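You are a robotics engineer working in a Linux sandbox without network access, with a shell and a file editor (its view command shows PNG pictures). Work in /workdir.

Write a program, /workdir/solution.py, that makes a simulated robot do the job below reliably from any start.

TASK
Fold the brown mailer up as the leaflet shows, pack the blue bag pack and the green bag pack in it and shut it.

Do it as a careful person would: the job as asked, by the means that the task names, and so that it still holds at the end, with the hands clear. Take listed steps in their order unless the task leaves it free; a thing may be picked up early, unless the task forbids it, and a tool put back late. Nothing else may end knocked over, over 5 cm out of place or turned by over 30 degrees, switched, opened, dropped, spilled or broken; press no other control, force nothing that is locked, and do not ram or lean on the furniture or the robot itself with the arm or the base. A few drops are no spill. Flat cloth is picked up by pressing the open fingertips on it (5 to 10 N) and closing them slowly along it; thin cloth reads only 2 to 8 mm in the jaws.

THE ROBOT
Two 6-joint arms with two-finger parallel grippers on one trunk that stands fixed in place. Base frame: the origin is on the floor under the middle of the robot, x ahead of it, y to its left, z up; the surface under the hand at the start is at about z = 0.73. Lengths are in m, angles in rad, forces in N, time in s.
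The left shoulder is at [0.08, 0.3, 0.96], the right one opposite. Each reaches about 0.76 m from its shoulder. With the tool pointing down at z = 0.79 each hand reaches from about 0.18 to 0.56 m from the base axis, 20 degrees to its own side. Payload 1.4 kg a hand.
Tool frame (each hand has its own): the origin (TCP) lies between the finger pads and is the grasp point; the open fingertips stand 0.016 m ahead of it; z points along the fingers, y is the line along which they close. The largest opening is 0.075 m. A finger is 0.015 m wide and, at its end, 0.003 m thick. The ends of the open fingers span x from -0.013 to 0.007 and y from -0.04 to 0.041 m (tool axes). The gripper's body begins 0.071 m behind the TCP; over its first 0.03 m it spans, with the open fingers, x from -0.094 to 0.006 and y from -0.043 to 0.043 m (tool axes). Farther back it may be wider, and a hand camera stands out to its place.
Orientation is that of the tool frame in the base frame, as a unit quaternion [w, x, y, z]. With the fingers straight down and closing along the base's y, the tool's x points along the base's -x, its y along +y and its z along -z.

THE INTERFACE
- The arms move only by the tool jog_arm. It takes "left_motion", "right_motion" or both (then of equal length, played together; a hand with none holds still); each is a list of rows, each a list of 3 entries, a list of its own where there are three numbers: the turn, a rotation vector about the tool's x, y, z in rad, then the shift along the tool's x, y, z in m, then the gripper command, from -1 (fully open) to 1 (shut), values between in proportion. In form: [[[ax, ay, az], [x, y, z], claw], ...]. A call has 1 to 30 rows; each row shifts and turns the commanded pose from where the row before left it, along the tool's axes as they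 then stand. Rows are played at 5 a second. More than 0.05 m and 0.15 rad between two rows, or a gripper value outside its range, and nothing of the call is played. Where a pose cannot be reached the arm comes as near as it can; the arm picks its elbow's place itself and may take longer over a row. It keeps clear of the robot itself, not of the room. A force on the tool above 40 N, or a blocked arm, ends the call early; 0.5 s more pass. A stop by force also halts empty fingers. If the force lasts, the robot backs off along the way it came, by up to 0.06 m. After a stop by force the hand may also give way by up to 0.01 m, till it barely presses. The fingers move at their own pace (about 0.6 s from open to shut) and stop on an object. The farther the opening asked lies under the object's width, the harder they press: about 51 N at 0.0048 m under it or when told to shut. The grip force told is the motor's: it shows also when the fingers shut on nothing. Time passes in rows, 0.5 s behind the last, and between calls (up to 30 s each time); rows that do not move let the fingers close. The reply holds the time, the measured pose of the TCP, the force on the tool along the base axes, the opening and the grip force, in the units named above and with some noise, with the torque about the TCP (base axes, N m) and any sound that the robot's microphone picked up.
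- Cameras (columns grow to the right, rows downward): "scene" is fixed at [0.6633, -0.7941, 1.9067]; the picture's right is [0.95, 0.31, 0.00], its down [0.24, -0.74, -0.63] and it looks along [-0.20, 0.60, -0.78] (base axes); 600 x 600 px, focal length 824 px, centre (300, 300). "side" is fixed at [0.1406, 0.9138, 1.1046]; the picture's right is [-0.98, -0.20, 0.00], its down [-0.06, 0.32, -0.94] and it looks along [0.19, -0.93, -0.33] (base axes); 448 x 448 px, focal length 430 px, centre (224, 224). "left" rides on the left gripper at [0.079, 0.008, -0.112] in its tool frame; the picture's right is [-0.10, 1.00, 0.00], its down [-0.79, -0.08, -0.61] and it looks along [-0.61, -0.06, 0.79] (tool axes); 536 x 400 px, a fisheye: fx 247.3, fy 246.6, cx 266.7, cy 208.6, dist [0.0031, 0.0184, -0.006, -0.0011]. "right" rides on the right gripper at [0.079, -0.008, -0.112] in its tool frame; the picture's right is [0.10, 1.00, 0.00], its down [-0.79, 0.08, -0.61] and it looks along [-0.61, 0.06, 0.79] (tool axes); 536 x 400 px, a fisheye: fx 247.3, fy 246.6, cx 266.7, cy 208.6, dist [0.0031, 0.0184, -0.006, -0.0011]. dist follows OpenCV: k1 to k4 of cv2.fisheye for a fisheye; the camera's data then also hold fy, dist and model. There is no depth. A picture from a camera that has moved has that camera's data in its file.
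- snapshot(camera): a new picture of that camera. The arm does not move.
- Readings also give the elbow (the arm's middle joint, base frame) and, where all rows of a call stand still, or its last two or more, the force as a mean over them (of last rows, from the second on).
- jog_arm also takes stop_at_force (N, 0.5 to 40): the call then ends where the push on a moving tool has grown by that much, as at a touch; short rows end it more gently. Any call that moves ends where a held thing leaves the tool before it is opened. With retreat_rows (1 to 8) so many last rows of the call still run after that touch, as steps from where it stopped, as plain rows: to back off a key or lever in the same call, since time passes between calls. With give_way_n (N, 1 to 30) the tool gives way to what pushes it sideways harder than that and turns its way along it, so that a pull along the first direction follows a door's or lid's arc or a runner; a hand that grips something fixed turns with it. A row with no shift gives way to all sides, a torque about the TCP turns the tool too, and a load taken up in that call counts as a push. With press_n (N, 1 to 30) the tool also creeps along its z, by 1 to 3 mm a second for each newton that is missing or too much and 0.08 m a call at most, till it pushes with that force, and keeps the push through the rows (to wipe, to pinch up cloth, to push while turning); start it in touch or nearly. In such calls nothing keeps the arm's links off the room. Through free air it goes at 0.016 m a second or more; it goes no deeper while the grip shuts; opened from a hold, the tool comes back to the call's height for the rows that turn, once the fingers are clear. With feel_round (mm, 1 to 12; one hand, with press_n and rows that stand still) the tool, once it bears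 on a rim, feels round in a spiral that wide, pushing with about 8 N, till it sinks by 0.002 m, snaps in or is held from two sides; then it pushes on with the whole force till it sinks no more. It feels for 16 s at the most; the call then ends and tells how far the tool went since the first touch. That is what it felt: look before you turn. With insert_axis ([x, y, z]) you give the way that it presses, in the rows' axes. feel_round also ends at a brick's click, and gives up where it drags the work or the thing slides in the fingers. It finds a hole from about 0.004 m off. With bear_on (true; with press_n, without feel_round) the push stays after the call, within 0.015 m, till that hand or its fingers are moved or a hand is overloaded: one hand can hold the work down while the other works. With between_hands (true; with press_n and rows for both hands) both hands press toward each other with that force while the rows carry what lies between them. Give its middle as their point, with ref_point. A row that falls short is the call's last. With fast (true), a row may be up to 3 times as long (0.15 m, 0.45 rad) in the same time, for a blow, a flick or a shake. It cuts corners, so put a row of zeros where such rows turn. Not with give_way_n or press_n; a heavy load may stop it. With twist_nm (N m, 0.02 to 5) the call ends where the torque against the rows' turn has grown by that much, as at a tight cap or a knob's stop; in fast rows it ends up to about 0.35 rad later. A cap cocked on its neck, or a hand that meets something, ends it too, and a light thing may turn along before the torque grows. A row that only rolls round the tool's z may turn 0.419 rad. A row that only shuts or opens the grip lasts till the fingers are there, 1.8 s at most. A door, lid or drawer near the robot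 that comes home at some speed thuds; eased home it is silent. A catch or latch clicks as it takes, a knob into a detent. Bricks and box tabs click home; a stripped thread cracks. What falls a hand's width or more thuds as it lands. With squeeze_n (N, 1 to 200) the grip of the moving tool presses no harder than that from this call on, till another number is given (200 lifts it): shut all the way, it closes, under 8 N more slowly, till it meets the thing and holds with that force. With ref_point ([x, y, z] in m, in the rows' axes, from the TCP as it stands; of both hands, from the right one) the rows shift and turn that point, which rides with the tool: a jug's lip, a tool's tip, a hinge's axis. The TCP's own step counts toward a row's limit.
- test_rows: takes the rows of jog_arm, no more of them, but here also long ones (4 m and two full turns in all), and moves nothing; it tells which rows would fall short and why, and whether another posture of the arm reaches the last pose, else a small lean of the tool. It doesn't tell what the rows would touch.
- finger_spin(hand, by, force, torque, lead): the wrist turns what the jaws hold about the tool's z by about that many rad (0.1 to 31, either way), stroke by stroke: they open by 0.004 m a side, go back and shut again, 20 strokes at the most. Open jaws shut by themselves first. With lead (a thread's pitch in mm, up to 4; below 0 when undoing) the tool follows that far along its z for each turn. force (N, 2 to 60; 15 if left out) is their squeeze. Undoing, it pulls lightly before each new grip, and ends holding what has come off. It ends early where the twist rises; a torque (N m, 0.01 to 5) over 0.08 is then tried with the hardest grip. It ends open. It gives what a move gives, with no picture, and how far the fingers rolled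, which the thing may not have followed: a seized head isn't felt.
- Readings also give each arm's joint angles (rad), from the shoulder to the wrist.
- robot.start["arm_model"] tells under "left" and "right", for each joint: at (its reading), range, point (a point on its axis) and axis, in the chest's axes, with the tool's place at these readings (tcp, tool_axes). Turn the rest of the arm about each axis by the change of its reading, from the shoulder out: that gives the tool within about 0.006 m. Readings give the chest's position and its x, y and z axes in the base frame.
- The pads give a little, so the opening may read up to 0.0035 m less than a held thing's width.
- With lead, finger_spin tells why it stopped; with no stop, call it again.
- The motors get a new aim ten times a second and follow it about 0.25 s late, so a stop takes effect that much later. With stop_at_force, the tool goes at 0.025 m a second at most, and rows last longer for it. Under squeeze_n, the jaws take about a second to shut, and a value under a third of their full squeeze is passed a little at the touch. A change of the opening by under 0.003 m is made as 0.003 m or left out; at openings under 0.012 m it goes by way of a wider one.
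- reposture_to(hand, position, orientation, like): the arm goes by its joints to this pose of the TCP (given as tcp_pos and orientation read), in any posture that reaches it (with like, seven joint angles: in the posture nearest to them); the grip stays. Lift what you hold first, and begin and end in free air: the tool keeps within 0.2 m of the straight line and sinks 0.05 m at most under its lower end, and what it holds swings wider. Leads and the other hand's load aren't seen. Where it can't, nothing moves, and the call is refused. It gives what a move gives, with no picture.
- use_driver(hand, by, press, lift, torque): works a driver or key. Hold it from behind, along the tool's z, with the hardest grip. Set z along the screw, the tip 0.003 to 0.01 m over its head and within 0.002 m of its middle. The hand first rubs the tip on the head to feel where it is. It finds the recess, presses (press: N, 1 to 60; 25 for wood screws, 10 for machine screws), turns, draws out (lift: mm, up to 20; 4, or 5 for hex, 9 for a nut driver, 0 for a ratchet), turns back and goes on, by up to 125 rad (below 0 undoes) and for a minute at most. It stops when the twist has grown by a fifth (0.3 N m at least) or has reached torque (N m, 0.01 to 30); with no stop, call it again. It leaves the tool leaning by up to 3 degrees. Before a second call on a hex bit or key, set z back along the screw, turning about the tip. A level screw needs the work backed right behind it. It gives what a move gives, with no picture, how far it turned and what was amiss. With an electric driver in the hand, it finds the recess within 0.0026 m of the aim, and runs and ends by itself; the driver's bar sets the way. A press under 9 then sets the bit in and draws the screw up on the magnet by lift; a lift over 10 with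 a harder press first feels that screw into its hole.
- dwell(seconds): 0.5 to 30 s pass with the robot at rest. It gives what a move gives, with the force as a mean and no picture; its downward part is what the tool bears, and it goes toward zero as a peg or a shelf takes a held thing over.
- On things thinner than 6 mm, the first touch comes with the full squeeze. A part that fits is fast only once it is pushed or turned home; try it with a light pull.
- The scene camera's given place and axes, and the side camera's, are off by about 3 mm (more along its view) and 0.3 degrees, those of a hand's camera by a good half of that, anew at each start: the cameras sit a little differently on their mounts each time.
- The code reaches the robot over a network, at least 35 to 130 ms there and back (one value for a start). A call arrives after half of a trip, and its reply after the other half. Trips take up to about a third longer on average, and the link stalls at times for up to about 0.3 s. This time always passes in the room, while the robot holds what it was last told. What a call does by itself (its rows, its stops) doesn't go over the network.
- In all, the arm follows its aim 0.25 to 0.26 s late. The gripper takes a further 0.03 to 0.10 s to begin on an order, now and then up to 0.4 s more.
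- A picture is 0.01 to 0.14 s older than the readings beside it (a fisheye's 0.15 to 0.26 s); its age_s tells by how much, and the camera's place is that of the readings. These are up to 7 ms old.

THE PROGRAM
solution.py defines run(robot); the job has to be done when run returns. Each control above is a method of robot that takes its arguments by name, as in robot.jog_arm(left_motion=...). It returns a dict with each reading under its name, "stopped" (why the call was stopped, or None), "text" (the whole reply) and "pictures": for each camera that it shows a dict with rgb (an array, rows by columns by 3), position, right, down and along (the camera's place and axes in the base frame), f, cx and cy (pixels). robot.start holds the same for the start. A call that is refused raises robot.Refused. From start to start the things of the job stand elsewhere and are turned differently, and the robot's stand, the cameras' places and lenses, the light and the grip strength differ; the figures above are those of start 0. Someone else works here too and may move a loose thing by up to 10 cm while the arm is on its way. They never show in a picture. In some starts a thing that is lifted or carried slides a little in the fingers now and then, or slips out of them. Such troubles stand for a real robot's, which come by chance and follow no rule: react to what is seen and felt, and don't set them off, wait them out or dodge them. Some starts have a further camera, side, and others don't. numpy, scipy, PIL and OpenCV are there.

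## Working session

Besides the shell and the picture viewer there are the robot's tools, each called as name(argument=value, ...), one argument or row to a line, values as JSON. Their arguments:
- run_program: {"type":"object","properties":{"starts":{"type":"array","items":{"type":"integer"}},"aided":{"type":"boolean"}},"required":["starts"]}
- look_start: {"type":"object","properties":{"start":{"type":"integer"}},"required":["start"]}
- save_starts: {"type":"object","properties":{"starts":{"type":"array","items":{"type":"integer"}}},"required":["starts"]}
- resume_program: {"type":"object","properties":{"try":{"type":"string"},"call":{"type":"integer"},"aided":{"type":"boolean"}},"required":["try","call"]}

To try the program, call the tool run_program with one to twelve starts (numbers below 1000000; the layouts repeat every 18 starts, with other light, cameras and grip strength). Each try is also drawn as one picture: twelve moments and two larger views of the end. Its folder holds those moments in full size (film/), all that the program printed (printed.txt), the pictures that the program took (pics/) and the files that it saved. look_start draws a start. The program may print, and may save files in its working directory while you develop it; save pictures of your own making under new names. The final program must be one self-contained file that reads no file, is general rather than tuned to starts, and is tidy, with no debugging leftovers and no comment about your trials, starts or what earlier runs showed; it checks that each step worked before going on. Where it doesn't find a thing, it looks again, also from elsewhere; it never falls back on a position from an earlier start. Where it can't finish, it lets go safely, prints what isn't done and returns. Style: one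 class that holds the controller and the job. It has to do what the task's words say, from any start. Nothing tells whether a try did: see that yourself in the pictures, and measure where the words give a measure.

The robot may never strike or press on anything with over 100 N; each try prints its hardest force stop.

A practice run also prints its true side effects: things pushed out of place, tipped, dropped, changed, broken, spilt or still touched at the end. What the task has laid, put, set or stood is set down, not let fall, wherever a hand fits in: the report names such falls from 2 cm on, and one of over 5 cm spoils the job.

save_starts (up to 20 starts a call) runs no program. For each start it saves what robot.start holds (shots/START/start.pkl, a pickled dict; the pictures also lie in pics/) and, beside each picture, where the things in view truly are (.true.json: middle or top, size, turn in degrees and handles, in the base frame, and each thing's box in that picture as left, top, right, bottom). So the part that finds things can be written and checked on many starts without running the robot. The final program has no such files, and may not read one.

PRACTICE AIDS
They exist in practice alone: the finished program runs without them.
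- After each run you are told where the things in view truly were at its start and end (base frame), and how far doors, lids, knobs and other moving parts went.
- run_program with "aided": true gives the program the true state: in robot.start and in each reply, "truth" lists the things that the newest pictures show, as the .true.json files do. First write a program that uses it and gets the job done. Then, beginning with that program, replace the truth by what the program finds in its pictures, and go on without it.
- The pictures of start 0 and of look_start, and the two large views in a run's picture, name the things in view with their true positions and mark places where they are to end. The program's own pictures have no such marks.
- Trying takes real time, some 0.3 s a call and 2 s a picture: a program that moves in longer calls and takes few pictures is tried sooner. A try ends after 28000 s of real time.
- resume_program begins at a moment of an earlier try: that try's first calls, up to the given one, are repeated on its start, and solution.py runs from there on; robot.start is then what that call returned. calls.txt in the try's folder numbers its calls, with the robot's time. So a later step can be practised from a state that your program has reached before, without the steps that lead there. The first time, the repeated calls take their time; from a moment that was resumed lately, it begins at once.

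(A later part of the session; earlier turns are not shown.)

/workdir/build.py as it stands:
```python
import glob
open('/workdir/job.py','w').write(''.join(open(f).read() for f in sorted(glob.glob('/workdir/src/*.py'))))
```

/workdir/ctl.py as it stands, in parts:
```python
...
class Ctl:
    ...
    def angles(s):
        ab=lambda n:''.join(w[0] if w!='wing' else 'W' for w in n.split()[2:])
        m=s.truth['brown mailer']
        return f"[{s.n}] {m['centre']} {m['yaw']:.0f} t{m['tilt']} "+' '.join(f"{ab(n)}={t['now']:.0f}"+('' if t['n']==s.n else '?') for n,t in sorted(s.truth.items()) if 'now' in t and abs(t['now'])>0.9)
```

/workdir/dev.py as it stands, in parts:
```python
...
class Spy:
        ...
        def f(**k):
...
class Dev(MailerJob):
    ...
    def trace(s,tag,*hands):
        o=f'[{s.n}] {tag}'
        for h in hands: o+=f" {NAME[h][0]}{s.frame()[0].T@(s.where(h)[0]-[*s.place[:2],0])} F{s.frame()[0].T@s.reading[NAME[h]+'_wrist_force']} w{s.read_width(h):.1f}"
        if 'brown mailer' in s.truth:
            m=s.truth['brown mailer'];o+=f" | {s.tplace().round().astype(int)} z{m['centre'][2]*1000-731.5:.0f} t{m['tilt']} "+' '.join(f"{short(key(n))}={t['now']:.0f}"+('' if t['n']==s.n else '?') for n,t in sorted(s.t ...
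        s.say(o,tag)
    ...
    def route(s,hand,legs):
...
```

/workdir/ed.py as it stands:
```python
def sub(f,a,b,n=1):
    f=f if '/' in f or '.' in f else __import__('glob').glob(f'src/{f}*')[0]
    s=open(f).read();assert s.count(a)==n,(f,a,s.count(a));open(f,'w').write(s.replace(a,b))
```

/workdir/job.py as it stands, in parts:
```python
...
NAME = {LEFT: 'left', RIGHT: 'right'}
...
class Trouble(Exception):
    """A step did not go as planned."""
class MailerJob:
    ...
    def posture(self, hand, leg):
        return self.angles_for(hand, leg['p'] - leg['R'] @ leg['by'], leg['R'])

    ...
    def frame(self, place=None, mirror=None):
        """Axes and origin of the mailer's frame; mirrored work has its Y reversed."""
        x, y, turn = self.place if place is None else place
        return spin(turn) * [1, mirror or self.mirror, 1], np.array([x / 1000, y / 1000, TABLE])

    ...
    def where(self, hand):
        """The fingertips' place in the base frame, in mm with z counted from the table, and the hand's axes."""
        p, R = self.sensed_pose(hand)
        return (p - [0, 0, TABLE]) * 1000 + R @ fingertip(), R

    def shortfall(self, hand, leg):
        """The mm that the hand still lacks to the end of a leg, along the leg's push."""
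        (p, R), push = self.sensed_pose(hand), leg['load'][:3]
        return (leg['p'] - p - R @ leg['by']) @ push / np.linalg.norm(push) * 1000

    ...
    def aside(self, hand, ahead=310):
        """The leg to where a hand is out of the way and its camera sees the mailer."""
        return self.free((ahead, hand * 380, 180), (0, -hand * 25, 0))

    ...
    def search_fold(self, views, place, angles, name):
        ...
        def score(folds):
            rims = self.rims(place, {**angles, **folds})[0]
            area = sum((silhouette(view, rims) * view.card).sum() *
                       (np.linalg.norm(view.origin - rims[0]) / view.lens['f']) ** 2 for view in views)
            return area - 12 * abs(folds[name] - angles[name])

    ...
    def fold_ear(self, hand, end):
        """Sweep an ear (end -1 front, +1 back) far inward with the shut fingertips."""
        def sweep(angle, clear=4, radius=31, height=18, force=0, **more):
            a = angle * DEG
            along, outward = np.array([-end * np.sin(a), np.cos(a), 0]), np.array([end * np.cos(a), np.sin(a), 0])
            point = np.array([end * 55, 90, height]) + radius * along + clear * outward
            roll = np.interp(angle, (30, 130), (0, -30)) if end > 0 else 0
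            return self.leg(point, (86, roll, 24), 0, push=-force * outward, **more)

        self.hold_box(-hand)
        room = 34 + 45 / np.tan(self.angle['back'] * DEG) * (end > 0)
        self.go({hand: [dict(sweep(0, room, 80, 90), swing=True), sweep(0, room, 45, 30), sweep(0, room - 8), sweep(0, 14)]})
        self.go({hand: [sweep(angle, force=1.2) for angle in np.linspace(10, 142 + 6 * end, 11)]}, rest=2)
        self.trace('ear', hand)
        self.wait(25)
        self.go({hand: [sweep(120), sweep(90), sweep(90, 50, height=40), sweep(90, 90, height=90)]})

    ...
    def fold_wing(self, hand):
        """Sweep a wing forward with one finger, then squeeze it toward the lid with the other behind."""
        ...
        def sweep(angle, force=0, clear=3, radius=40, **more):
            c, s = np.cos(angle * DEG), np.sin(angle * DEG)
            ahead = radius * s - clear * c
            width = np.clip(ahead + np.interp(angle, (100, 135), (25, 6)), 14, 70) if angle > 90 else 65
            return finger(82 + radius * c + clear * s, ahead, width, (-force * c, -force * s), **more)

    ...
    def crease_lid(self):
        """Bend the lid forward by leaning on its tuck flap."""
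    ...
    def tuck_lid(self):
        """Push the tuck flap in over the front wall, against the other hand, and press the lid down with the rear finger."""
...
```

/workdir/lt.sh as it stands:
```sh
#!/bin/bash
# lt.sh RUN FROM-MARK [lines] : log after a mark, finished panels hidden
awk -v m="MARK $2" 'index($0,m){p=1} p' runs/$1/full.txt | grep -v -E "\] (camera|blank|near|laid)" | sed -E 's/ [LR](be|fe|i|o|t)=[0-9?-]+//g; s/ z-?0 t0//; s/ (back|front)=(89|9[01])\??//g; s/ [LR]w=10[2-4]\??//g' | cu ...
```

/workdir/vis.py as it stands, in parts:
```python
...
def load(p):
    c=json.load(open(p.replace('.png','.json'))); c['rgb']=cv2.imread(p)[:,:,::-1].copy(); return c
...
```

```bash
cd /workdir && cat > e2.py <<'E'
from ed import sub
sub('2','return area - 12 * abs(folds[name] - angles[name])','return area - 12 * min(abs(folds[name] - angles[name]), 27)')
sub('6','''        self.go({hand: [sweep(angle, force=1.2) for angle in np.linspace(10, 142 + 6 * end, 11)]}, rest=2)
        self.trace('ear', hand)
''','''        arc = [sweep(angle, force=1.2 + 0.6 * self.attempt) for angle in np.linspace(10, 142 + 6 * end, 11)]
        self.go({hand: arc}, rest=2)
        self.trace(f'ear {self.shortfall(hand, arc[-1]):.1f}', hand)
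        if np.hypot(*((self.where(hand)[0] - self.frame()[0] @ (end * 36, 68, 0))[:2] - self.place[:2])) > 20:
            raise Trouble('the ear does not give way')
''')
sub('6','''        if np.hypot(*((self.where(hand)[0] - self.frame()[0] @ (end * 36, 68, 0))[:2] - self.place[:2])) > 20:''','''        if self.shortfall(hand, arc[-1]) > 17:''')
E
python e2.py && python build.py && cat > dry3.py <<'E'
"""reach check of ear / wing / lid steps for many arms and box places"""
import build,pickle,glob
from dev import *
class Rb: start=dict(pickle.load(open('/workdir/shots/14/start.pkl','rb')));Refused=Exception
Rb.start.pop('truth',None)
def worst(d,f):
    w=[(9,)]
    def go(legs,rest=0,**k):
        for h,way in legs.items():
            for st in MailerJob.route(d,h,way if isinstance(way,list) else [way]):
                q=st[0];lo,hi=d.links[h]['range'].T;s=np.minimum(q-lo,hi-q);w.append((round(s.min(),2),NAME[h][0],int(s.argmin())+1));w.append((round(q[2]-.05,2),NAME[h][0],0));d.aim[h]=q
    d.go=go;d.wait=d.trace=d.snap=d.hold_box=d.check_grip=d.turn_box=lambda *a,**k:None;d.shortfall=lambda *a:0;d.read_width=lambda h:6
    for h in NAME: d.aim[h]=d.posture(h,d.aside(h))
    f();return min(w)
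ds=[Dev(Rb,(r.split('/')[1],'ready')) for r in sorted(glob.glob('runs/06[14]*/state_ready.pkl'))]
def scan(tag,place,f,mirror=1,**ang):
    o=[]
    for d in ds:
        d.place=np.array(place,float);d.angle.update(back=89,lid=0,tuck=0);d.angle.update(ang);d.mirror=mirror;d.attempt=0;o.append(worst(d,lambda:f(d)))
    print(tag,place,sorted(o)[:3])
if __name__=='__main__':
    for h in(1,-1):
        for yaw in(-3,3):
            for end in(-1,1): scan(f'ear {h} {end}',(438,0,yaw),lambda d:d.fold_ear(h,end),h,back=76)
            scan(f'wing {h}',(426,0,yaw),lambda d:d.fold_wing(h),h)
    for pl in((440,-50,100),(490,-50,100),(400,-50,100),(440,-120,100),(440,20,100),(440,-50,85),(440,-50,115)):
        scan('crease',pl,lambda d:d.crease_lid(),tuck=54);scan('tuck',pl,lambda d:d.tuck_lid(),lid=38,tuck=58)
E
python dry3.py | sed 's/np.float64//g'
```

```text
ear 1 -1 (438, 0, -3) [((0.19), 'l', 4), ((0.19), 'l', 6), ((0.2), 'l', 4)]
ear 1 1 (438, 0, -3) [((0.12), 'l', 4), ((0.17), 'l', 4), ((0.19), 'l', 4)]
wing 1 (426, 0, -3) [((0.13), 'l', 4), ((0.14), 'l', 4), ((0.16), 'l', 4)]
ear 1 -1 (438, 0, 3) [((0.05), 'l', 6), ((0.1), 'l', 6), ((0.11), 'l', 6)]
ear 1 1 (438, 0, 3) [((0.1), 'l', 6), ((0.15), 'l', 6), ((0.16), 'l', 6)]
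wing 1 (426, 0, 3) [((0.1), 'l', 6), ((0.1), 'l', 6), ((0.12), 'l', 6)]
ear -1 -1 (438, 0, -3) [((0.07), 'r', 6), ((0.07), 'r', 6), ((0.08), 'r', 6)]
ear -1 1 (438, 0, -3) [((0.12), 'r', 6), ((0.13), 'r', 6), ((0.14), 'r', 6)]
wing -1 (426, 0, -3) [((0.1), 'r', 6), ((0.11), 'r', 6), ((0.11), 'r', 6)]
ear -1 -1 (438, 0, 3) [((0.19), 'r', 4), ((0.2), 'r', 6), ((0.21), 'r', 6)]
ear -1 1 (438, 0, 3) [((0.13), 'r', 4), ((0.2), 'r', 4), ((0.2), 'r', 4)]
wing -1 (426, 0, 3) [((0.11), 'r', 4), ((0.13), 'r', 6), ((0.16), 'r', 4)]
crease (440, -50, 100) [((0.18), 'r', 4), ((0.22), 'r', 4), ((0.22), 'r', 4)]
tuck (440, -50, 100) [((0.21), 'r', 4), ((0.25), 'r', 4), ((0.25), 'r', 4)]
crease (490, -50, 100) [((0.18), 'r', 4), ((0.22), 'r', 4), ((0.22), 'r', 4)]
tuck (490, -50, 100) [((0.2), 'r', 4), ((0.24), 'r', 4), ((0.24), 'r', 4)]
crease (400, -50, 100) [((0.18), 'r', 4), ((0.22), 'r', 4), ((0.23), 'r', 4)]
tuck (400, -50, 100) [((0.21), 'r', 4), ((0.25), 'r', 4), ((0.25), 'r', 4)]
crease (440, -120, 100) [((0.19), 'r', 4), ((0.23), 'r', 4), ((0.23), 'r', 4)]
tuck (440, -120, 100) [((0.22), 'r', 4), ((0.25), 'l', 4), ((0.26), 'r', 4)]
crease (440, 20, 100) [((0.17), 'r', 4), ((0.21), 'r', 4), ((0.21), 'r', 4)]
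tuck (440, 20, 100) [((0.2), 'r', 4), ((0.24), 'r', 4), ((0.24), 'r', 4)]
crease (440, -50, 85) [((0.17), 'r', 4), ((0.21), 'r', 4), ((0.21), 'r', 4)]
tuck (440, -50, 85) [((0.21), 'r', 4), ((0.22), 'l', 4), ((0.24), 'l', 4)]
crease (440, -50, 115) [((0.19), 'r', 4), ((0.23), 'r', 4), ((0.23), 'r', 4)]
tuck (440, -50, 115) [((0.14), 'l', 4), ((0.17), 'l', 4), ((0.2), 'l', 4)]
```

run_program(
  starts=[27,28,31,32,35],
  aided=true,
)

```text
start 27: the program ran to its end; ended at 1251 s after 465 calls; force stops 0; side effects: none; picture: runs/065_start27/film.png
truly, at the start (base frame, m): brown mailer middle [0.533, -0.047, 0.731], turned 47.0 degrees; blue bag pack middle [0.489, 0.256, 0.738], turned -22.0 degrees; brown mailer inside top [0.53, -0.045, 0.733], turned 47.0 degrees; green bag pack middle [0.354, -0.359, 0.738], turned 30.0 degrees; brown mailer left back ear middle [0.396, -0.076, 0.731], turned to 0.0 degrees (shut 90.0, open 0.0); brown mailer left inner wall middle [0.406, -0.186, 0.731], turned to 0.0 degrees (shut 90.0, open 0.0); brown mailer left wall top middle [0.427, -0.162, 0.731], turned to 0.0 degrees (shut 90.0, open 0.0); brown mailer left lid wing middle [0.341, -0.011, 0.731], turned to 0.0 degrees (shut 90.0, open 0.0); brown mailer left outer wall middle [0.45, -0.138, 0.731], turned to -0.0 degrees (shut 90.0, open 0.0); brown mailer left front ear middle [0.516, -0.187, 0.731], turned to -0.0 degrees (shut 90.0, open 0.0); brown mailer back wall middle [0.471, 0.009, 0.731], turned to -0.0 degrees (shut 90.0, open 0.0); brown mailer lid middle [0.411, 0.065, 0.731], turned to -0.0 degrees (shut 90.0, open 0.0); brown mailer tuck flap middle [0.354, 0.117, 0.731], turned to -0.0 degrees (shut 90.0, open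 0.0); brown mailer front wall middle [0.594, -0.104, 0.731], turned to 0.0 degrees (shut 90.0, open 0.0); brown mailer right lid wing middle [0.481, 0.141, 0.731], turned to 0.0 degrees (shut 90.0, open 0.0); brown mailer right back ear middle [0.549, 0.092, 0.731], turned to 0.0 degrees (shut 90.0, open 0.0)
truly, at the end (base frame, m): brown mailer middle [0.446, -0.076, 0.731], turned 12.0 degrees; blue bag pack middle [0.444, -0.077, 0.741], turned 11.0 degrees; brown mailer inside top [0.445, -0.072, 0.733], turned 12.0 degrees; green bag pack middle [0.453, -0.074, 0.758], turned -167.0 degrees; brown mailer left front ear middle [0.364, -0.124, 0.76], turned to 89.5 degrees (shut 90.0, open 0.0); brown mailer left wall top middle [0.357, -0.094, 0.791], turned to 80.4 degrees (shut 90.0, open 0.0); brown mailer left outer wall middle [0.354, -0.095, 0.761], turned to 89.6 degrees (shut 90.0, open 0.0); brown mailer left inner wall middle [0.361, -0.093, 0.763], turned to 98.8 degrees (shut 90.0, open 0.0); brown mailer front wall middle [0.457, -0.129, 0.761], turned to 89.4 degrees (shut 90.0, open 0.0); brown mailer left lid wing middle [0.37, -0.09, 0.767], turned to 103.3 degrees (shut 90.0, open 0.0); brown mailer tuck flap middle [0.456, -0.126, 0.76], turned to 88.1 degrees (shut 90.0, open 0.0); brown mailer left back ear middle [0.351, -0.065, 0.759], turned to 89.5 degrees (shut 90.0, open 0.0); brown mailer lid middle [0.446, -0.075, 0.788], turned to 91.5 degrees (shut 90.0, open 0.0); brown mailer right front ear middle [0.54, -0.087, 0.76], turned to 89.5 degrees (shut 90.0, open 0.0); brown mailer back wall middle [0.435, -0.023, 0.761], turned to 91.0 degrees (shut 90.0, open 0.0); brown mailer right wall top middle [0.534, -0.057, 0.791], turned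 to 80.9 degrees (shut 90.0, open 0.0)
truly, parts that move: brown mailer left back ear turns from 90 (shut) to 0 (open) degrees: 0 at the start, -27.6 to 149 on the way, 89.5 at the end; brown mailer left inner wall turns from 90 (shut) to 0 (open) degrees: 0 at the start, 0 to 113.5 on the way, 98.8 at the end; brown mailer left wall top turns from 90 (shut) to 0 (open) degrees: 0 at the start, -0.1 to 98.3 on the way, 80.4 at the end; brown mailer left lid wing turns from 90 (shut) to 0 (open) degrees: 0 at the start, -3.2 to 172 on the way, 103.3 at the end; brown mailer left outer wall turns from 90 (shut) to 0 (open) degrees: -0 at the start, -0.3 to 90.4 on the way, 89.6 at the end; brown mailer left front ear turns from 90 (shut) to 0 (open) degrees: -0 at the start, -20.4 to 150.5 on the way, 89.5 at the end; brown mailer back wall turns from 90 (shut) to 0 (open) degrees: -0 at the start, -0.2 to 148.9 on the way, 91 at the end; brown mailer lid turns from 90 (shut) to 0 (open) degrees: -0 at the start, -1.2 to 91.5 on the way, 91.5 at the end
Setback: the edge of the front wall is not pinched.
The mailer is folded, packed and shut.

start 28: the program ran to its end; ended at 1128 s after 406 calls; force stops 0; side effects: none; picture: runs/065_start28/film.png
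truly, at the start (base frame, m): brown mailer middle [0.37, 0.041, 0.731], turned -107.0 degrees; blue bag pack middle [0.437, 0.379, 0.738], turned 4.0 degrees; brown mailer inside top [0.374, 0.04, 0.733], turned -107.0 degrees; green bag pack middle [0.503, -0.232, 0.738], turned -156.0 degrees; brown mailer right inner wall middle [0.314, -0.139, 0.731], turned to 0.0 degrees (shut 90.0, open 0.0); brown mailer right wall top middle [0.324, -0.108, 0.731], turned to 0.0 degrees (shut 90.0, open 0.0); brown mailer right back ear middle [0.415, -0.092, 0.731], turned to 0.0 degrees (shut 90.0, open 0.0); brown mailer right outer wall middle [0.333, -0.077, 0.731], turned to -0.0 degrees (shut 90.0, open 0.0); brown mailer right lid wing middle [0.498, -0.108, 0.731], turned to 0.0 degrees (shut 90.0, open 0.0); brown mailer right front ear middle [0.258, -0.043, 0.731], turned to -0.0 degrees (shut 90.0, open 0.0); brown mailer back wall middle [0.45, 0.016, 0.731], turned to -0.0 degrees (shut 90.0, open 0.0); brown mailer left front ear middle [0.326, 0.174, 0.731], turned to -0.0 degrees (shut 90.0, open 0.0); brown mailer lid middle [0.528, -0.009, 0.731], turned to -0.0 degrees (shut 90.0, open 0.0); brown mailer front wall middle [0.291, 0.066, 0.731], turned to 0.0 degrees (shut 90.0, open 0.0); brown mailer left outer wall middle [0.407, 0.158, 0.731], turned to -0.0 degrees (shut 90.0, open 0.0); brown mailer left wall top middle [0.417, 0.19, 0.731], turned to 0.0 degrees (shut 90.0, open 0.0)
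truly, at the end (base frame, m): brown mailer middle [0.457, -0.075, 0.731], turned 13.0 degrees; blue bag pack middle [0.452, -0.082, 0.741], turned 12.0 degrees; brown mailer inside top [0.456, -0.071, 0.733], turned 13.0 degrees; green bag pack middle [0.46, -0.074, 0.758], turned 12.0 degrees; brown mailer left front ear middle [0.376, -0.125, 0.76], turned to 89.5 degrees (shut 90.0, open 0.0); brown mailer left wall top middle [0.369, -0.095, 0.791], turned to 80.9 degrees (shut 90.0, open 0.0); brown mailer left outer wall middle [0.365, -0.096, 0.761], turned to 89.6 degrees (shut 90.0, open 0.0); brown mailer left inner wall middle [0.372, -0.094, 0.763], turned to 98.3 degrees (shut 90.0, open 0.0); brown mailer left lid wing middle [0.381, -0.091, 0.767], turned to 103.1 degrees (shut 90.0, open 0.0); brown mailer front wall middle [0.469, -0.128, 0.761], turned to 89.4 degrees (shut 90.0, open 0.0); brown mailer tuck flap middle [0.468, -0.125, 0.76], turned to 88.0 degrees (shut 90.0, open 0.0); brown mailer left back ear middle [0.362, -0.066, 0.759], turned to 89.5 degrees (shut 90.0, open 0.0); brown mailer lid middle [0.457, -0.075, 0.788], turned to 91.5 degrees (shut 90.0, open 0.0); brown mailer right front ear middle [0.551, -0.085, 0.76], turned to 89.5 degrees (shut 90.0, open 0.0); brown mailer back wall middle [0.445, -0.023, 0.761], turned to 91.0 degrees (shut 90.0, open 0.0); brown mailer right lid wing middle [0.532, -0.057, 0.767], turned to 103.2 degrees (shut 90.0, open 0.0)
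truly, parts that move: brown mailer right inner wall turns from 90 (shut) to 0 (open) degrees: 0 at the start, 0 to 111.8 on the way, 98.8 at the end; brown mailer right wall top turns from 90 (shut) to 0 (open) degrees: 0 at the start, 0 to 96.1 on the way, 80.4 at the end; brown mailer right back ear turns from 90 (shut) to 0 (open) degrees: 0 at the start, -26.7 to 149.9 on the way, 89.5 at the end; brown mailer right outer wall turns from 90 (shut) to 0 (open) degrees: -0 at the start, -0 to 90.4 on the way, 89.6 at the end; brown mailer right lid wing turns from 90 (shut) to 0 (open) degrees: 0 at the start, -2.1 to 172 on the way, 103.2 at the end; brown mailer right front ear turns from 90 (shut) to 0 (open) degrees: -0 at the start, -21.7 to 142.6 on the way, 89.5 at the end; brown mailer back wall turns from 90 (shut) to 0 (open) degrees: -0 at the start, -0 to 148.3 on the way, 91 at the end; brown mailer left front ear turns from 90 (shut) to 0 (open) degrees: -0 at the start, -21.7 to 141 on the way, 89.5 at the end
The mailer is folded, packed and shut.

start 31: the program ran to its end; ended at 1264 s after 446 calls; force stops 0; side effects: none; picture: runs/065_start31/film.png
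truly, at the start (base frame, m): brown mailer middle [0.429, -0.093, 0.731], turned 37.0 degrees; blue bag pack middle [0.465, 0.28, 0.738], turned 61.0 degrees; brown mailer inside top [0.427, -0.09, 0.733], turned 37.0 degrees; green bag pack middle [0.364, -0.437, 0.738], turned -19.0 degrees; brown mailer tuck flap middle [0.284, 0.103, 0.731], turned to -0.0 degrees (shut 90.0, open 0.0); brown mailer lid middle [0.33, 0.04, 0.731], turned to -0.0 degrees (shut 90.0, open 0.0); brown mailer right lid wing middle [0.413, 0.102, 0.731], turned to 0.0 degrees (shut 90.0, open 0.0); brown mailer back wall middle [0.379, -0.026, 0.731], turned to -0.0 degrees (shut 90.0, open 0.0); brown mailer left lid wing middle [0.247, -0.021, 0.731], turned to 0.0 degrees (shut 90.0, open 0.0); brown mailer right back ear middle [0.471, 0.041, 0.731], turned to 0.0 degrees (shut 90.0, open 0.0); brown mailer left back ear middle [0.289, -0.095, 0.731], turned to 0.0 degrees (shut 90.0, open 0.0); brown mailer left inner wall middle [0.278, -0.205, 0.731], turned to 0.0 degrees (shut 90.0, open 0.0); brown mailer left wall top middle [0.304, -0.186, 0.731], turned to 0.0 degrees (shut 90.0, open 0.0); brown mailer left front ear middle [0.387, -0.226, 0.731], turned to -0.0 degrees (shut 90.0, open 0.0); brown mailer left outer wall middle [0.33, -0.166, 0.731], turned to -0.0 degrees (shut 90.0, open 0.0); brown mailer right outer wall middle [0.528, -0.019, 0.731], turned to -0.0 degrees (shut 90.0, open 0.0)
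truly, at the end (base frame, m): brown mailer middle [0.438, -0.075, 0.731], turned 13.0 degrees; blue bag pack middle [0.435, -0.075, 0.741], turned 13.0 degrees; brown mailer inside top [0.437, -0.072, 0.733], turned 13.0 degrees; green bag pack middle [0.444, -0.07, 0.758], turned -165.0 degrees; brown mailer left front ear middle [0.357, -0.126, 0.76], turned to 89.5 degrees (shut 90.0, open 0.0); brown mailer left wall top middle [0.35, -0.096, 0.791], turned to 80.4 degrees (shut 90.0, open 0.0); brown mailer left outer wall middle [0.347, -0.097, 0.761], turned to 89.6 degrees (shut 90.0, open 0.0); brown mailer front wall middle [0.45, -0.128, 0.761], turned to 89.4 degrees (shut 90.0, open 0.0); brown mailer left inner wall middle [0.354, -0.095, 0.763], turned to 98.8 degrees (shut 90.0, open 0.0); brown mailer tuck flap middle [0.45, -0.125, 0.76], turned to 88.1 degrees (shut 90.0, open 0.0); brown mailer left lid wing middle [0.363, -0.092, 0.767], turned to 103.2 degrees (shut 90.0, open 0.0); brown mailer left back ear middle [0.344, -0.067, 0.759], turned to 89.5 degrees (shut 90.0, open 0.0); brown mailer lid middle [0.438, -0.075, 0.788], turned to 91.5 degrees (shut 90.0, open 0.0); brown mailer right front ear middle [0.533, -0.085, 0.76], turned to 89.5 degrees (shut 90.0, open 0.0); brown mailer back wall middle [0.426, -0.023, 0.761], turned to 91.0 degrees (shut 90.0, open 0.0); brown mailer right wall top middle [0.526, -0.055, 0.791], turned to 80.4 degrees (shut 90.0, open 0.0)
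truly, parts that move: brown mailer tuck flap turns from 90 (shut) to 0 (open) degrees: -0 at the start, -0.3 to 115.7 on the way, 88.1 at the end; brown mailer lid turns from 90 (shut) to 0 (open) degrees: -0 at the start, -1.5 to 91.5 on the way, 91.5 at the end; brown mailer right lid wing turns from 90 (shut) to 0 (open) degrees: 0 at the start, 0 to 172 on the way, 103.2 at the end; brown mailer back wall turns from 90 (shut) to 0 (open) degrees: -0 at the start, -0 to 148.5 on the way, 91 at the end; brown mailer left lid wing turns from 90 (shut) to 0 (open) degrees: 0 at the start, -4.6 to 172 on the way, 103.2 at the end; brown mailer right back ear turns from 90 (shut) to 0 (open) degrees: 0 at the start, -14.3 to 150.8 on the way, 89.5 at the end; brown mailer left back ear turns from 90 (shut) to 0 (open) degrees: 0 at the start, -25.9 to 158.4 on the way, 89.5 at the end; brown mailer left inner wall turns from 90 (shut) to 0 (open) degrees: 0 at the start, 0 to 110.5 on the way, 98.8 at the end
The mailer is folded, packed and shut.

start 32: the program ran to its end; ended at 1104 s after 401 calls; force stops 0; side effects: none; picture: runs/065_start32/film.png
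truly, at the start (base frame, m): brown mailer middle [0.445, -0.003, 0.731], turned -71.0 degrees; blue bag pack middle [0.562, 0.377, 0.738], turned 42.0 degrees; brown mailer inside top [0.449, -0.002, 0.733], turned -71.0 degrees; green bag pack middle [0.608, -0.293, 0.738], turned 153.0 degrees; brown mailer right front ear middle [0.405, -0.137, 0.731], turned to -0.0 degrees (shut 90.0, open 0.0); brown mailer left inner wall middle [0.383, 0.175, 0.731], turned to 0.0 degrees (shut 90.0, open 0.0); brown mailer right inner wall middle [0.507, -0.18, 0.731], turned to 0.0 degrees (shut 90.0, open 0.0); brown mailer right wall top middle [0.497, -0.15, 0.731], turned to 0.0 degrees (shut 90.0, open 0.0)
truly, at the end (base frame, m): brown mailer middle [0.439, -0.062, 0.731], turned 14.0 degrees; blue bag pack middle [0.439, -0.057, 0.741], turned 17.0 degrees; brown mailer inside top [0.438, -0.058, 0.733], turned 14.0 degrees; green bag pack middle [0.442, -0.058, 0.758], turned 15.0 degrees; brown mailer left front ear middle [0.359, -0.113, 0.76], turned to 89.5 degrees (shut 90.0, open 0.0); brown mailer left wall top middle [0.352, -0.083, 0.791], turned to 81.2 degrees (shut 90.0, open 0.0); brown mailer left outer wall middle [0.348, -0.084, 0.761], turned to 89.6 degrees (shut 90.0, open 0.0); brown mailer left inner wall middle [0.355, -0.082, 0.763], turned to 98.0 degrees (shut 90.0, open 0.0); brown mailer left lid wing middle [0.364, -0.079, 0.767], turned to 103.2 degrees (shut 90.0, open 0.0); brown mailer front wall middle [0.452, -0.115, 0.761], turned to 89.4 degrees (shut 90.0, open 0.0); brown mailer tuck flap middle [0.451, -0.112, 0.76], turned to 88.1 degrees (shut 90.0, open 0.0); brown mailer left back ear middle [0.345, -0.054, 0.759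], turned to 89.5 degrees (shut 90.0, open 0.0); brown mailer lid middle [0.439, -0.061, 0.788], turned to 91.5 degrees (shut 90.0, open 0.0); brown mailer right front ear middle [0.534, -0.07, 0.76], turned to 89.5 degrees (shut 90.0, open 0.0); brown mailer back wall middle [0.427, -0.01, 0.761], turned to 91.0 degrees (shut 90.0, open 0.0); brown mailer right lid wing middle [0.514, -0.043, 0.767], turned to 103.2 degrees (shut 90.0, open 0.0)
truly, parts that move: brown mailer right front ear turns from 90 (shut) to 0 (open) degrees: -0 at the start, -21.3 to 150.2 on the way, 89.5 at the end; brown mailer left inner wall turns from 90 (shut) to 0 (open) degrees: 0 at the start, 0 to 109.9 on the way, 98 at the end; brown mailer right inner wall turns from 90 (shut) to 0 (open) degrees: 0 at the start, -0.1 to 110.9 on the way, 98.3 at the end; brown mailer right wall top turns from 90 (shut) to 0 (open) degrees: 0 at the start, -0.1 to 96.4 on the way, 80.9 at the end; brown mailer left wall top turns from 90 (shut) to 0 (open) degrees: 0 at the start, 0 to 96.8 on the way, 81.2 at the end; brown mailer left outer wall turns from 90 (shut) to 0 (open) degrees: -0 at the start, -0 to 90.4 on the way, 89.6 at the end; brown mailer left back ear turns from 90 (shut) to 0 (open) degrees: 0 at the start, -27.8 to 146.5 on the way, 89.5 at the end; brown mailer left front ear turns from 90 (shut) to 0 (open) degrees: -0 at the start, -21.3 to 147.9 on the way, 89.5 at the end
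The mailer is folded, packed and shut.

start 35: the program ran to its end; ended at 1231 s after 494 calls; force stops 0; side effects: none; picture: runs/065_start35/film.png
truly, at the start (base frame, m): brown mailer middle [0.479, 0.06, 0.731], turned -58.0 degrees; blue bag pack middle [0.534, 0.454, 0.738], turned -46.0 degrees; brown mailer inside top [0.483, 0.062, 0.733], turned -58.0 degrees; green bag pack middle [0.481, -0.23, 0.738], turned -61.0 degrees; brown mailer left front ear middle [0.35, 0.114, 0.731], turned to -0.0 degrees (shut 90.0, open 0.0); brown mailer left inner wall middle [0.38, 0.22, 0.731], turned to 0.0 degrees (shut 90.0, open 0.0); brown mailer left wall top middle [0.397, 0.193, 0.731], turned to 0.0 degrees (shut 90.0, open 0.0); brown mailer left outer wall middle [0.415, 0.165, 0.731], turned to -0.0 degrees (shut 90.0, open 0.0); brown mailer left back ear middle [0.489, 0.2, 0.731], turned to 0.0 degrees (shut 90.0, open 0.0); brown mailer front wall middle [0.409, 0.016, 0.731], turned to 0.0 degrees (shut 90.0, open 0.0); brown mailer back wall middle [0.551, 0.104, 0.731], turned to -0.0 degrees (shut 90.0, open 0.0); brown mailer left lid wing middle [0.566, 0.236, 0.731], turned to 0.0 degrees (shut 90.0, open 0.0); brown mailer right front ear middle [0.469, -0.08, 0.731], turned to -0.0 degrees (shut 90.0, open 0.0)
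truly, at the end (base frame, m): brown mailer middle [0.411, -0.22, 0.731], turned 53.0 degrees; blue bag pack middle [0.414, -0.213, 0.741], turned 53.0 degrees; brown mailer inside top [0.408, -0.217, 0.733], turned 53.0 degrees; green bag pack middle [0.417, -0.206, 0.758], turned -127.0 degrees; brown mailer left lid wing middle [0.341, -0.264, 0.843], turned to 103.0 degrees (shut 90.0, open 0.0); brown mailer left wall top middle [0.357, -0.292, 0.791], turned to 80.9 degrees (shut 90.0, open 0.0); brown mailer left outer wall middle [0.355, -0.295, 0.761], turned to 89.6 degrees (shut 90.0, open 0.0); brown mailer left inner wall middle [0.359, -0.289, 0.763], turned to 98.3 degrees (shut 90.0, open 0.0); brown mailer left front ear middle [0.381, -0.31, 0.76], turned to 89.5 degrees (shut 90.0, open 0.0); brown mailer tuck flap middle [0.389, -0.204, 0.909], turned to 54.6 degrees (shut 90.0, open 0.0); brown mailer left back ear middle [0.333, -0.274, 0.759], turned to 89.5 degrees (shut 90.0, open 0.0); brown mailer lid middle [0.37, -0.189, 0.843], turned to 1.1 degrees (shut 90.0, open 0.0); brown mailer front wall middle [0.454, -0.252, 0.761], turned to 89.7 degrees (shut 90.0, open 0.0); brown mailer back wall middle [0.368, -0.188, 0.761], turned to 91.2 degrees (shut 90.0, open 0.0); brown mailer right lid wing middle [0.433, -0.14, 0.843], turned to 103.0 degrees (shut 90.0, open 0.0); brown mailer right wall top middle [0.465, -0.148, 0.791], turned to 81.0 degrees (shut 90.0, open 0.0)
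truly, parts that move: brown mailer left front ear turns from 90 (shut) to 0 (open) degrees: -0 at the start, -19.8 to 148.8 on the way, 89.5 at the end; brown mailer left inner wall turns from 90 (shut) to 0 (open) degrees: 0 at the start, 0 to 108.3 on the way, 98.3 at the end; brown mailer left wall top turns from 90 (shut) to 0 (open) degrees: 0 at the start, 0 to 95.9 on the way, 80.9 at the end; brown mailer left outer wall turns from 90 (shut) to 0 (open) degrees: -0 at the start, -0.7 to 90.5 on the way, 89.6 at the end; brown mailer left back ear turns from 90 (shut) to 0 (open) degrees: 0 at the start, -24.2 to 159.2 on the way, 89.5 at the end; brown mailer front wall turns from 90 (shut) to 0 (open) degrees: 0 at the start, 0 to 145.1 on the way, 89.7 at the end; brown mailer back wall turns from 90 (shut) to 0 (open) degrees: -0 at the start, -0.2 to 148 on the way, 91.2 at the end; brown mailer left lid wing turns from 90 (shut) to 0 (open) degrees: 0 at the start, -5 to 172 on the way, 103 at the end
Setback: the tuck flap is not in the jaws.
Setback: reach.
Setback: reach.
Setback: reach.
Setback: reach.
Setback: reach.
Stopped, because the panel lid does not stay folded. Not done: shut the lid.
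```

```bash
cd /workdir && ./lt.sh 065_start35 fold_wing-1 26 190; for s in 27 28 31 32; do echo == $s; ./lt.sh 065_start$s crease_tuck 20 170 | sed -E 's/ F\[[^]]*\]//g; s/ l\[[^|]*\|/ |/' | grep -v -E "MARK|pressed"; done; grep -h -E "insist" runs/065*/full.txt | awk '{print $3,$4}' | tr '\n' ';'; echo; grep -h -E "\] ear " runs/065*/full.txt | awk '{print $3}' | tr '\n' ' '
```

```text
MARK fold_wing-1 366 t=1058.7
[374] look [429.1 -54.3 100.5] 0.74 348 err [ 5.1 -0.3 -0.5] t0 lid=2(-1)
[376] grip tuck flap r[ 50.8  30.9 197.5] F[0.9 1.6 5.8] w1.9 | [424 -54 100] lid=2
[378] tuck bent r[ 42.4  32.2 161.1] F[0.  2.4 9.5] w2.2 | [425 -60 100] z10 t12 lid=4 tuck=93
[384] look [429.7 -45.2  99.3] 0.77 373 err [4.7 1.8 0.3] t0 lid=4(0) tuck=-4(54)
[386] grip tuck flap r[ 50.3  28.5 195.5] F[0.6 0.7 1.9] w0.0 | [425 -47  99] tuck=54
[386] WITHDRAW the tuck flap is not in the jaws
[402] look [ 416.1 -221.   144.2] 0.86 288 err [ 5.1 -1.   1.2] t0 lid=5(1) tuck=49(55)
MARK crease_tuck 402 t=1142.6
TIGHT 402 left -2.15 [ 1.14  2.47 -2.12  3.04  1.92  2.18] ['take_box', 'turn_box']
REACH 402 left 6 39 [-0.2   0.71  1.05  1.62  1.33 -0.01]
[402] WITHDRAW reach
[418] look [ 415.9 -219.5  143.6] 0.94 290 err [4.9 0.5 0.6] t0 lid=5(1) tuck=48(55)
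TIGHT 418 left -2.14 [ 1.15  2.46 -2.1   3.03  1.93  2.17] ['take_box', 'turn_box']
REACH 418 left 6 39 [-0.2   0.71  1.05  1.61  1.33 -0.01]
[418] WITHDRAW reach
[434] look [ 416.1 -218.9  143.7] 0.93 291 err [5.1 1.1 0.7] t0 lid=5(1) tuck=48(55)
TIGHT 434 left -2.14 [ 1.14  2.46 -2.1   3.03  1.93  2.17] ['take_box', 'turn_box']
REACH 434 left 6 39 [-0.2   0.71  1.05  1.61  1.33 -0.01]
[434] WITHDRAW reach
[450] look [ 414.3 -222.7  143.9] 0.82 288 err [ 3.3 -2.7  0.9] t0 lid=5(1) tuck=48(55)
TIGHT 450 left -2.15 [ 1.15  2.47 -2.12  3.04  1.92  2.17] ['take_box', 'turn_box']
REACH 450 left 6 39 [-0.2   0.71  1.05  1.62  1.33 -0.01]
[450] WITHDRAW reach
[466] look [ 415.7 -219.9  143.7] 0.91 290 err [4.7 0.1 0.7] t0 lid=5(1) tuck=48(55)
TIGHT 466 left -2.14 [ 1.14  2.47 -2.1   3.03  1.93  2.17] ['take_box', 'turn_box']
== 27
[436] insist 2.0 -5.8 r[-36.7   4.1 112.6] w49.9 | [442 -49  98] lid=59 tuck=66
[438] lid bent r[-37.1   4.  111. ] w49.9 | [442 -49  98] lid=60 tuck=66
[443] look [446.3 -46.1  98.2] 0.93 303 err [ 3.3 -1.1  0.2] t0 lid=37(35) tuck=51(55)
[444] placed r[-17.7   2.6 153.9] w49.9 | [443 -45  98] lid=36 tuck=56
[447] down -1.3 r[ -5.5   4.  115.6] w50.4 | [443 -44  98] lid=45 tuck=116
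[448] down -0.3 r[-13.1  -0.6 101.2] w50.4 | [447 -44  99] lid=56 tuck=116
[449] down -0.6 r[-16.3  -0.9  86.8] w50.4 | [447 -44  99] lid=64 tuck=116
[450] down -1.2 r[-17.5  -0.2  73.5] w50.4 | [447 -44  99] lid=71 tuck=116
[453] held r[-64.1   6.5  60. ] w49.7 | [445 -77 102] lid=92 tuck=88
[458] look [448.4 -80.2 101. ] 0.97 244 err [ 3.4 -4.2 -1. ] t0 lid=97(92) tuck=92(88)
[465] look [447.9 -78.3 101.7] 0.90 277 err [ 1.9 -2.3 -0.3] t0 lid=92(92) tuck=89(88) Lw=98(103) Rw=98(103)
== 28
[377] insist 2.0 -9.4 r[-40.9   4.8 109. ] w50.3 | [451 -48 101] lid=65 tuck=53
[379] lid bent r[-40.2   4.8 108.1] w50.1 | [451 -48 101] lid=66 tuck=53
[384] look [453.7 -45.3 102.7] 0.78 341 err [-0.3 -3.3  0.7] t0 lid=41(39) tuck=43(48)
[385] placed r[-24.1   0.9 150.5] w50.1 | [454 -42 102] lid=40 tuck=49
[388] down -1.6 r[ -5.6   1.2 112.8] w50.5 | [454 -42 102] lid=48 tuck=116
[389] down -1.6 r[-14.2   2.1  93.6] w50.5 | [454 -42 102] lid=60 tuck=116
[390] down -2.5 r[-16.6   2.4  79.9] w50.5 | [454 -42 102] lid=68 tuck=116
[391] down -3.2 r[-16.9   3.6  68.6] w50.5 | [453 -43 102] lid=75 tuck=116
[394] held r[-57.1   8.8  58.5] w49.9 | [455 -78 103] lid=92 tuck=88
[399] look [456.8 -78.3 103.3] 0.83 275 err [ 1.8 -2.3  1.3] t0 lid=95(92) tuck=92(88)
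[406] look [457.5 -74.6 102.4] 0.77 311 err [ 0.5  0.4 -0.6] t0 lid=90(92) tuck=89(88) Lw=98(103) Rw=98(103)
== 31
[417] insist 2.0 -9.3 r[-34.8   3.7 109.9] w50.0 | [433 -50 101] lid=63 tuck=61
[419] lid bent r[-34.8   3.3 109.1] w50.0 | [432 -50 101] lid=63 tuck=61
[424] look [438.3 -47.9 100.5] 0.80 333 err [ 4.3 -0.9 -0.5] t0 lid=41(38) tuck=48(54)
[425] placed r[-23.2   0.  145.9] w50.0 | [434 -47 101] lid=41 tuck=56
[428] down 1.3 r[ -9.2   1.1 110. ] w50.3 | [434 -47 101] lid=50 tuck=116
[429] down 0.8 r[-16.8   0.8  93.6] w50.3 | [434 -47 101] lid=61 tuck=116
[430] down -0.7 r[-18.8   0.6  79.5] w50.3 | [434 -47 101] lid=70 tuck=116
[431] down -1.0 r[-19.5   2.   68. ] w50.7 | [434 -47 101] lid=75 tuck=116
[434] held r[-62.2   7.8  59.8] w50.0 | [433 -78 103] lid=92 tuck=88
[439] look [438.  -79.9 101.4] 0.80 254 err [ 4.  -1.9 -1.6] t0 lid=97(92) tuck=92(88)
[446] look [441.7 -76.1 102.7] 0.78 309 err [ 3.7 -1.1 -0.3] t0 lid=89(92) tuck=89(88) Lw=98(103) Rw=98(103)
== 32
[372] insist 2.0 -6.5 r[-32.6   0.  112.8] w50.2 | [437 -38  97] lid=61 tuck=58
[374] lid bent r[-33.3  -0.8 111.9] w50.2 | [437 -38  97] lid=61 tuck=58
[379] look [446.9 -43.8  97.3] 0.88 412 err [ 7.9 -6.8 -0.7] t0 lid=38(36) tuck=56(54)(90) Rw=118(103)
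[380] placed r[-14.4   1.5 148.3] w50.2 | [440 -34  98] lid=38 tuck=58
[383] down -6.8 r[  1.5  -8.5 122. ] w50.5 | [449 -35 101] z6 t6 lid=49 tuck=116
[384] down 0.5 r[-13.6  -9.9 102. ] w50.5 | [449 -34 101] lid=56 tuck=116
[385] down 0.7 r[-17.1  -9.5  88. ] w50.5 | [449 -34 101] lid=65 tuck=116
[386] down -0.1 r[-17.6  -9.2  75.7] w50.5 | [449 -34 101] lid=72 tuck=116
[389] held r[-62.2   6.   59.8] w49.8 | [440 -62 104] lid=92 tuck=88
[394] look [447.3 -67.9 102.8] 0.95 352 err [ 7.3 -5.9 -1.2] t0 lid=96(92) tuck=92(88)(90) Rw=118(103)
[401] look [447.1 -68.4 103.8] 0.96 365 err [ 8.1 -6.4 -0.2] t0 lid=92(92) tuck=89(88) Lw=98(103)(90) Rw=98(103)
3.0 -3.6;3.0 -2.4;2.0 -5.8;3.0 -0.2;3.0 -2.6;2.0 -9.4;3.0 -1.4;3.0 2.0;2.0 -9.3;3.0 -2.6;3.0 0.5;2.0 -6.5;3.0 -2.4;3.0 0.0;
-4.4 -13.9 1.4 -4.1 3.0 -1.4 1.4 -1.7 5.2 -5.3 -10.4 -16.8 -5.5 -1.7 1.2 -3.9 3.9 -3.4 1.6 -3.9 -16.9 -15.8 -7.0 -0.9 -2.4 
```

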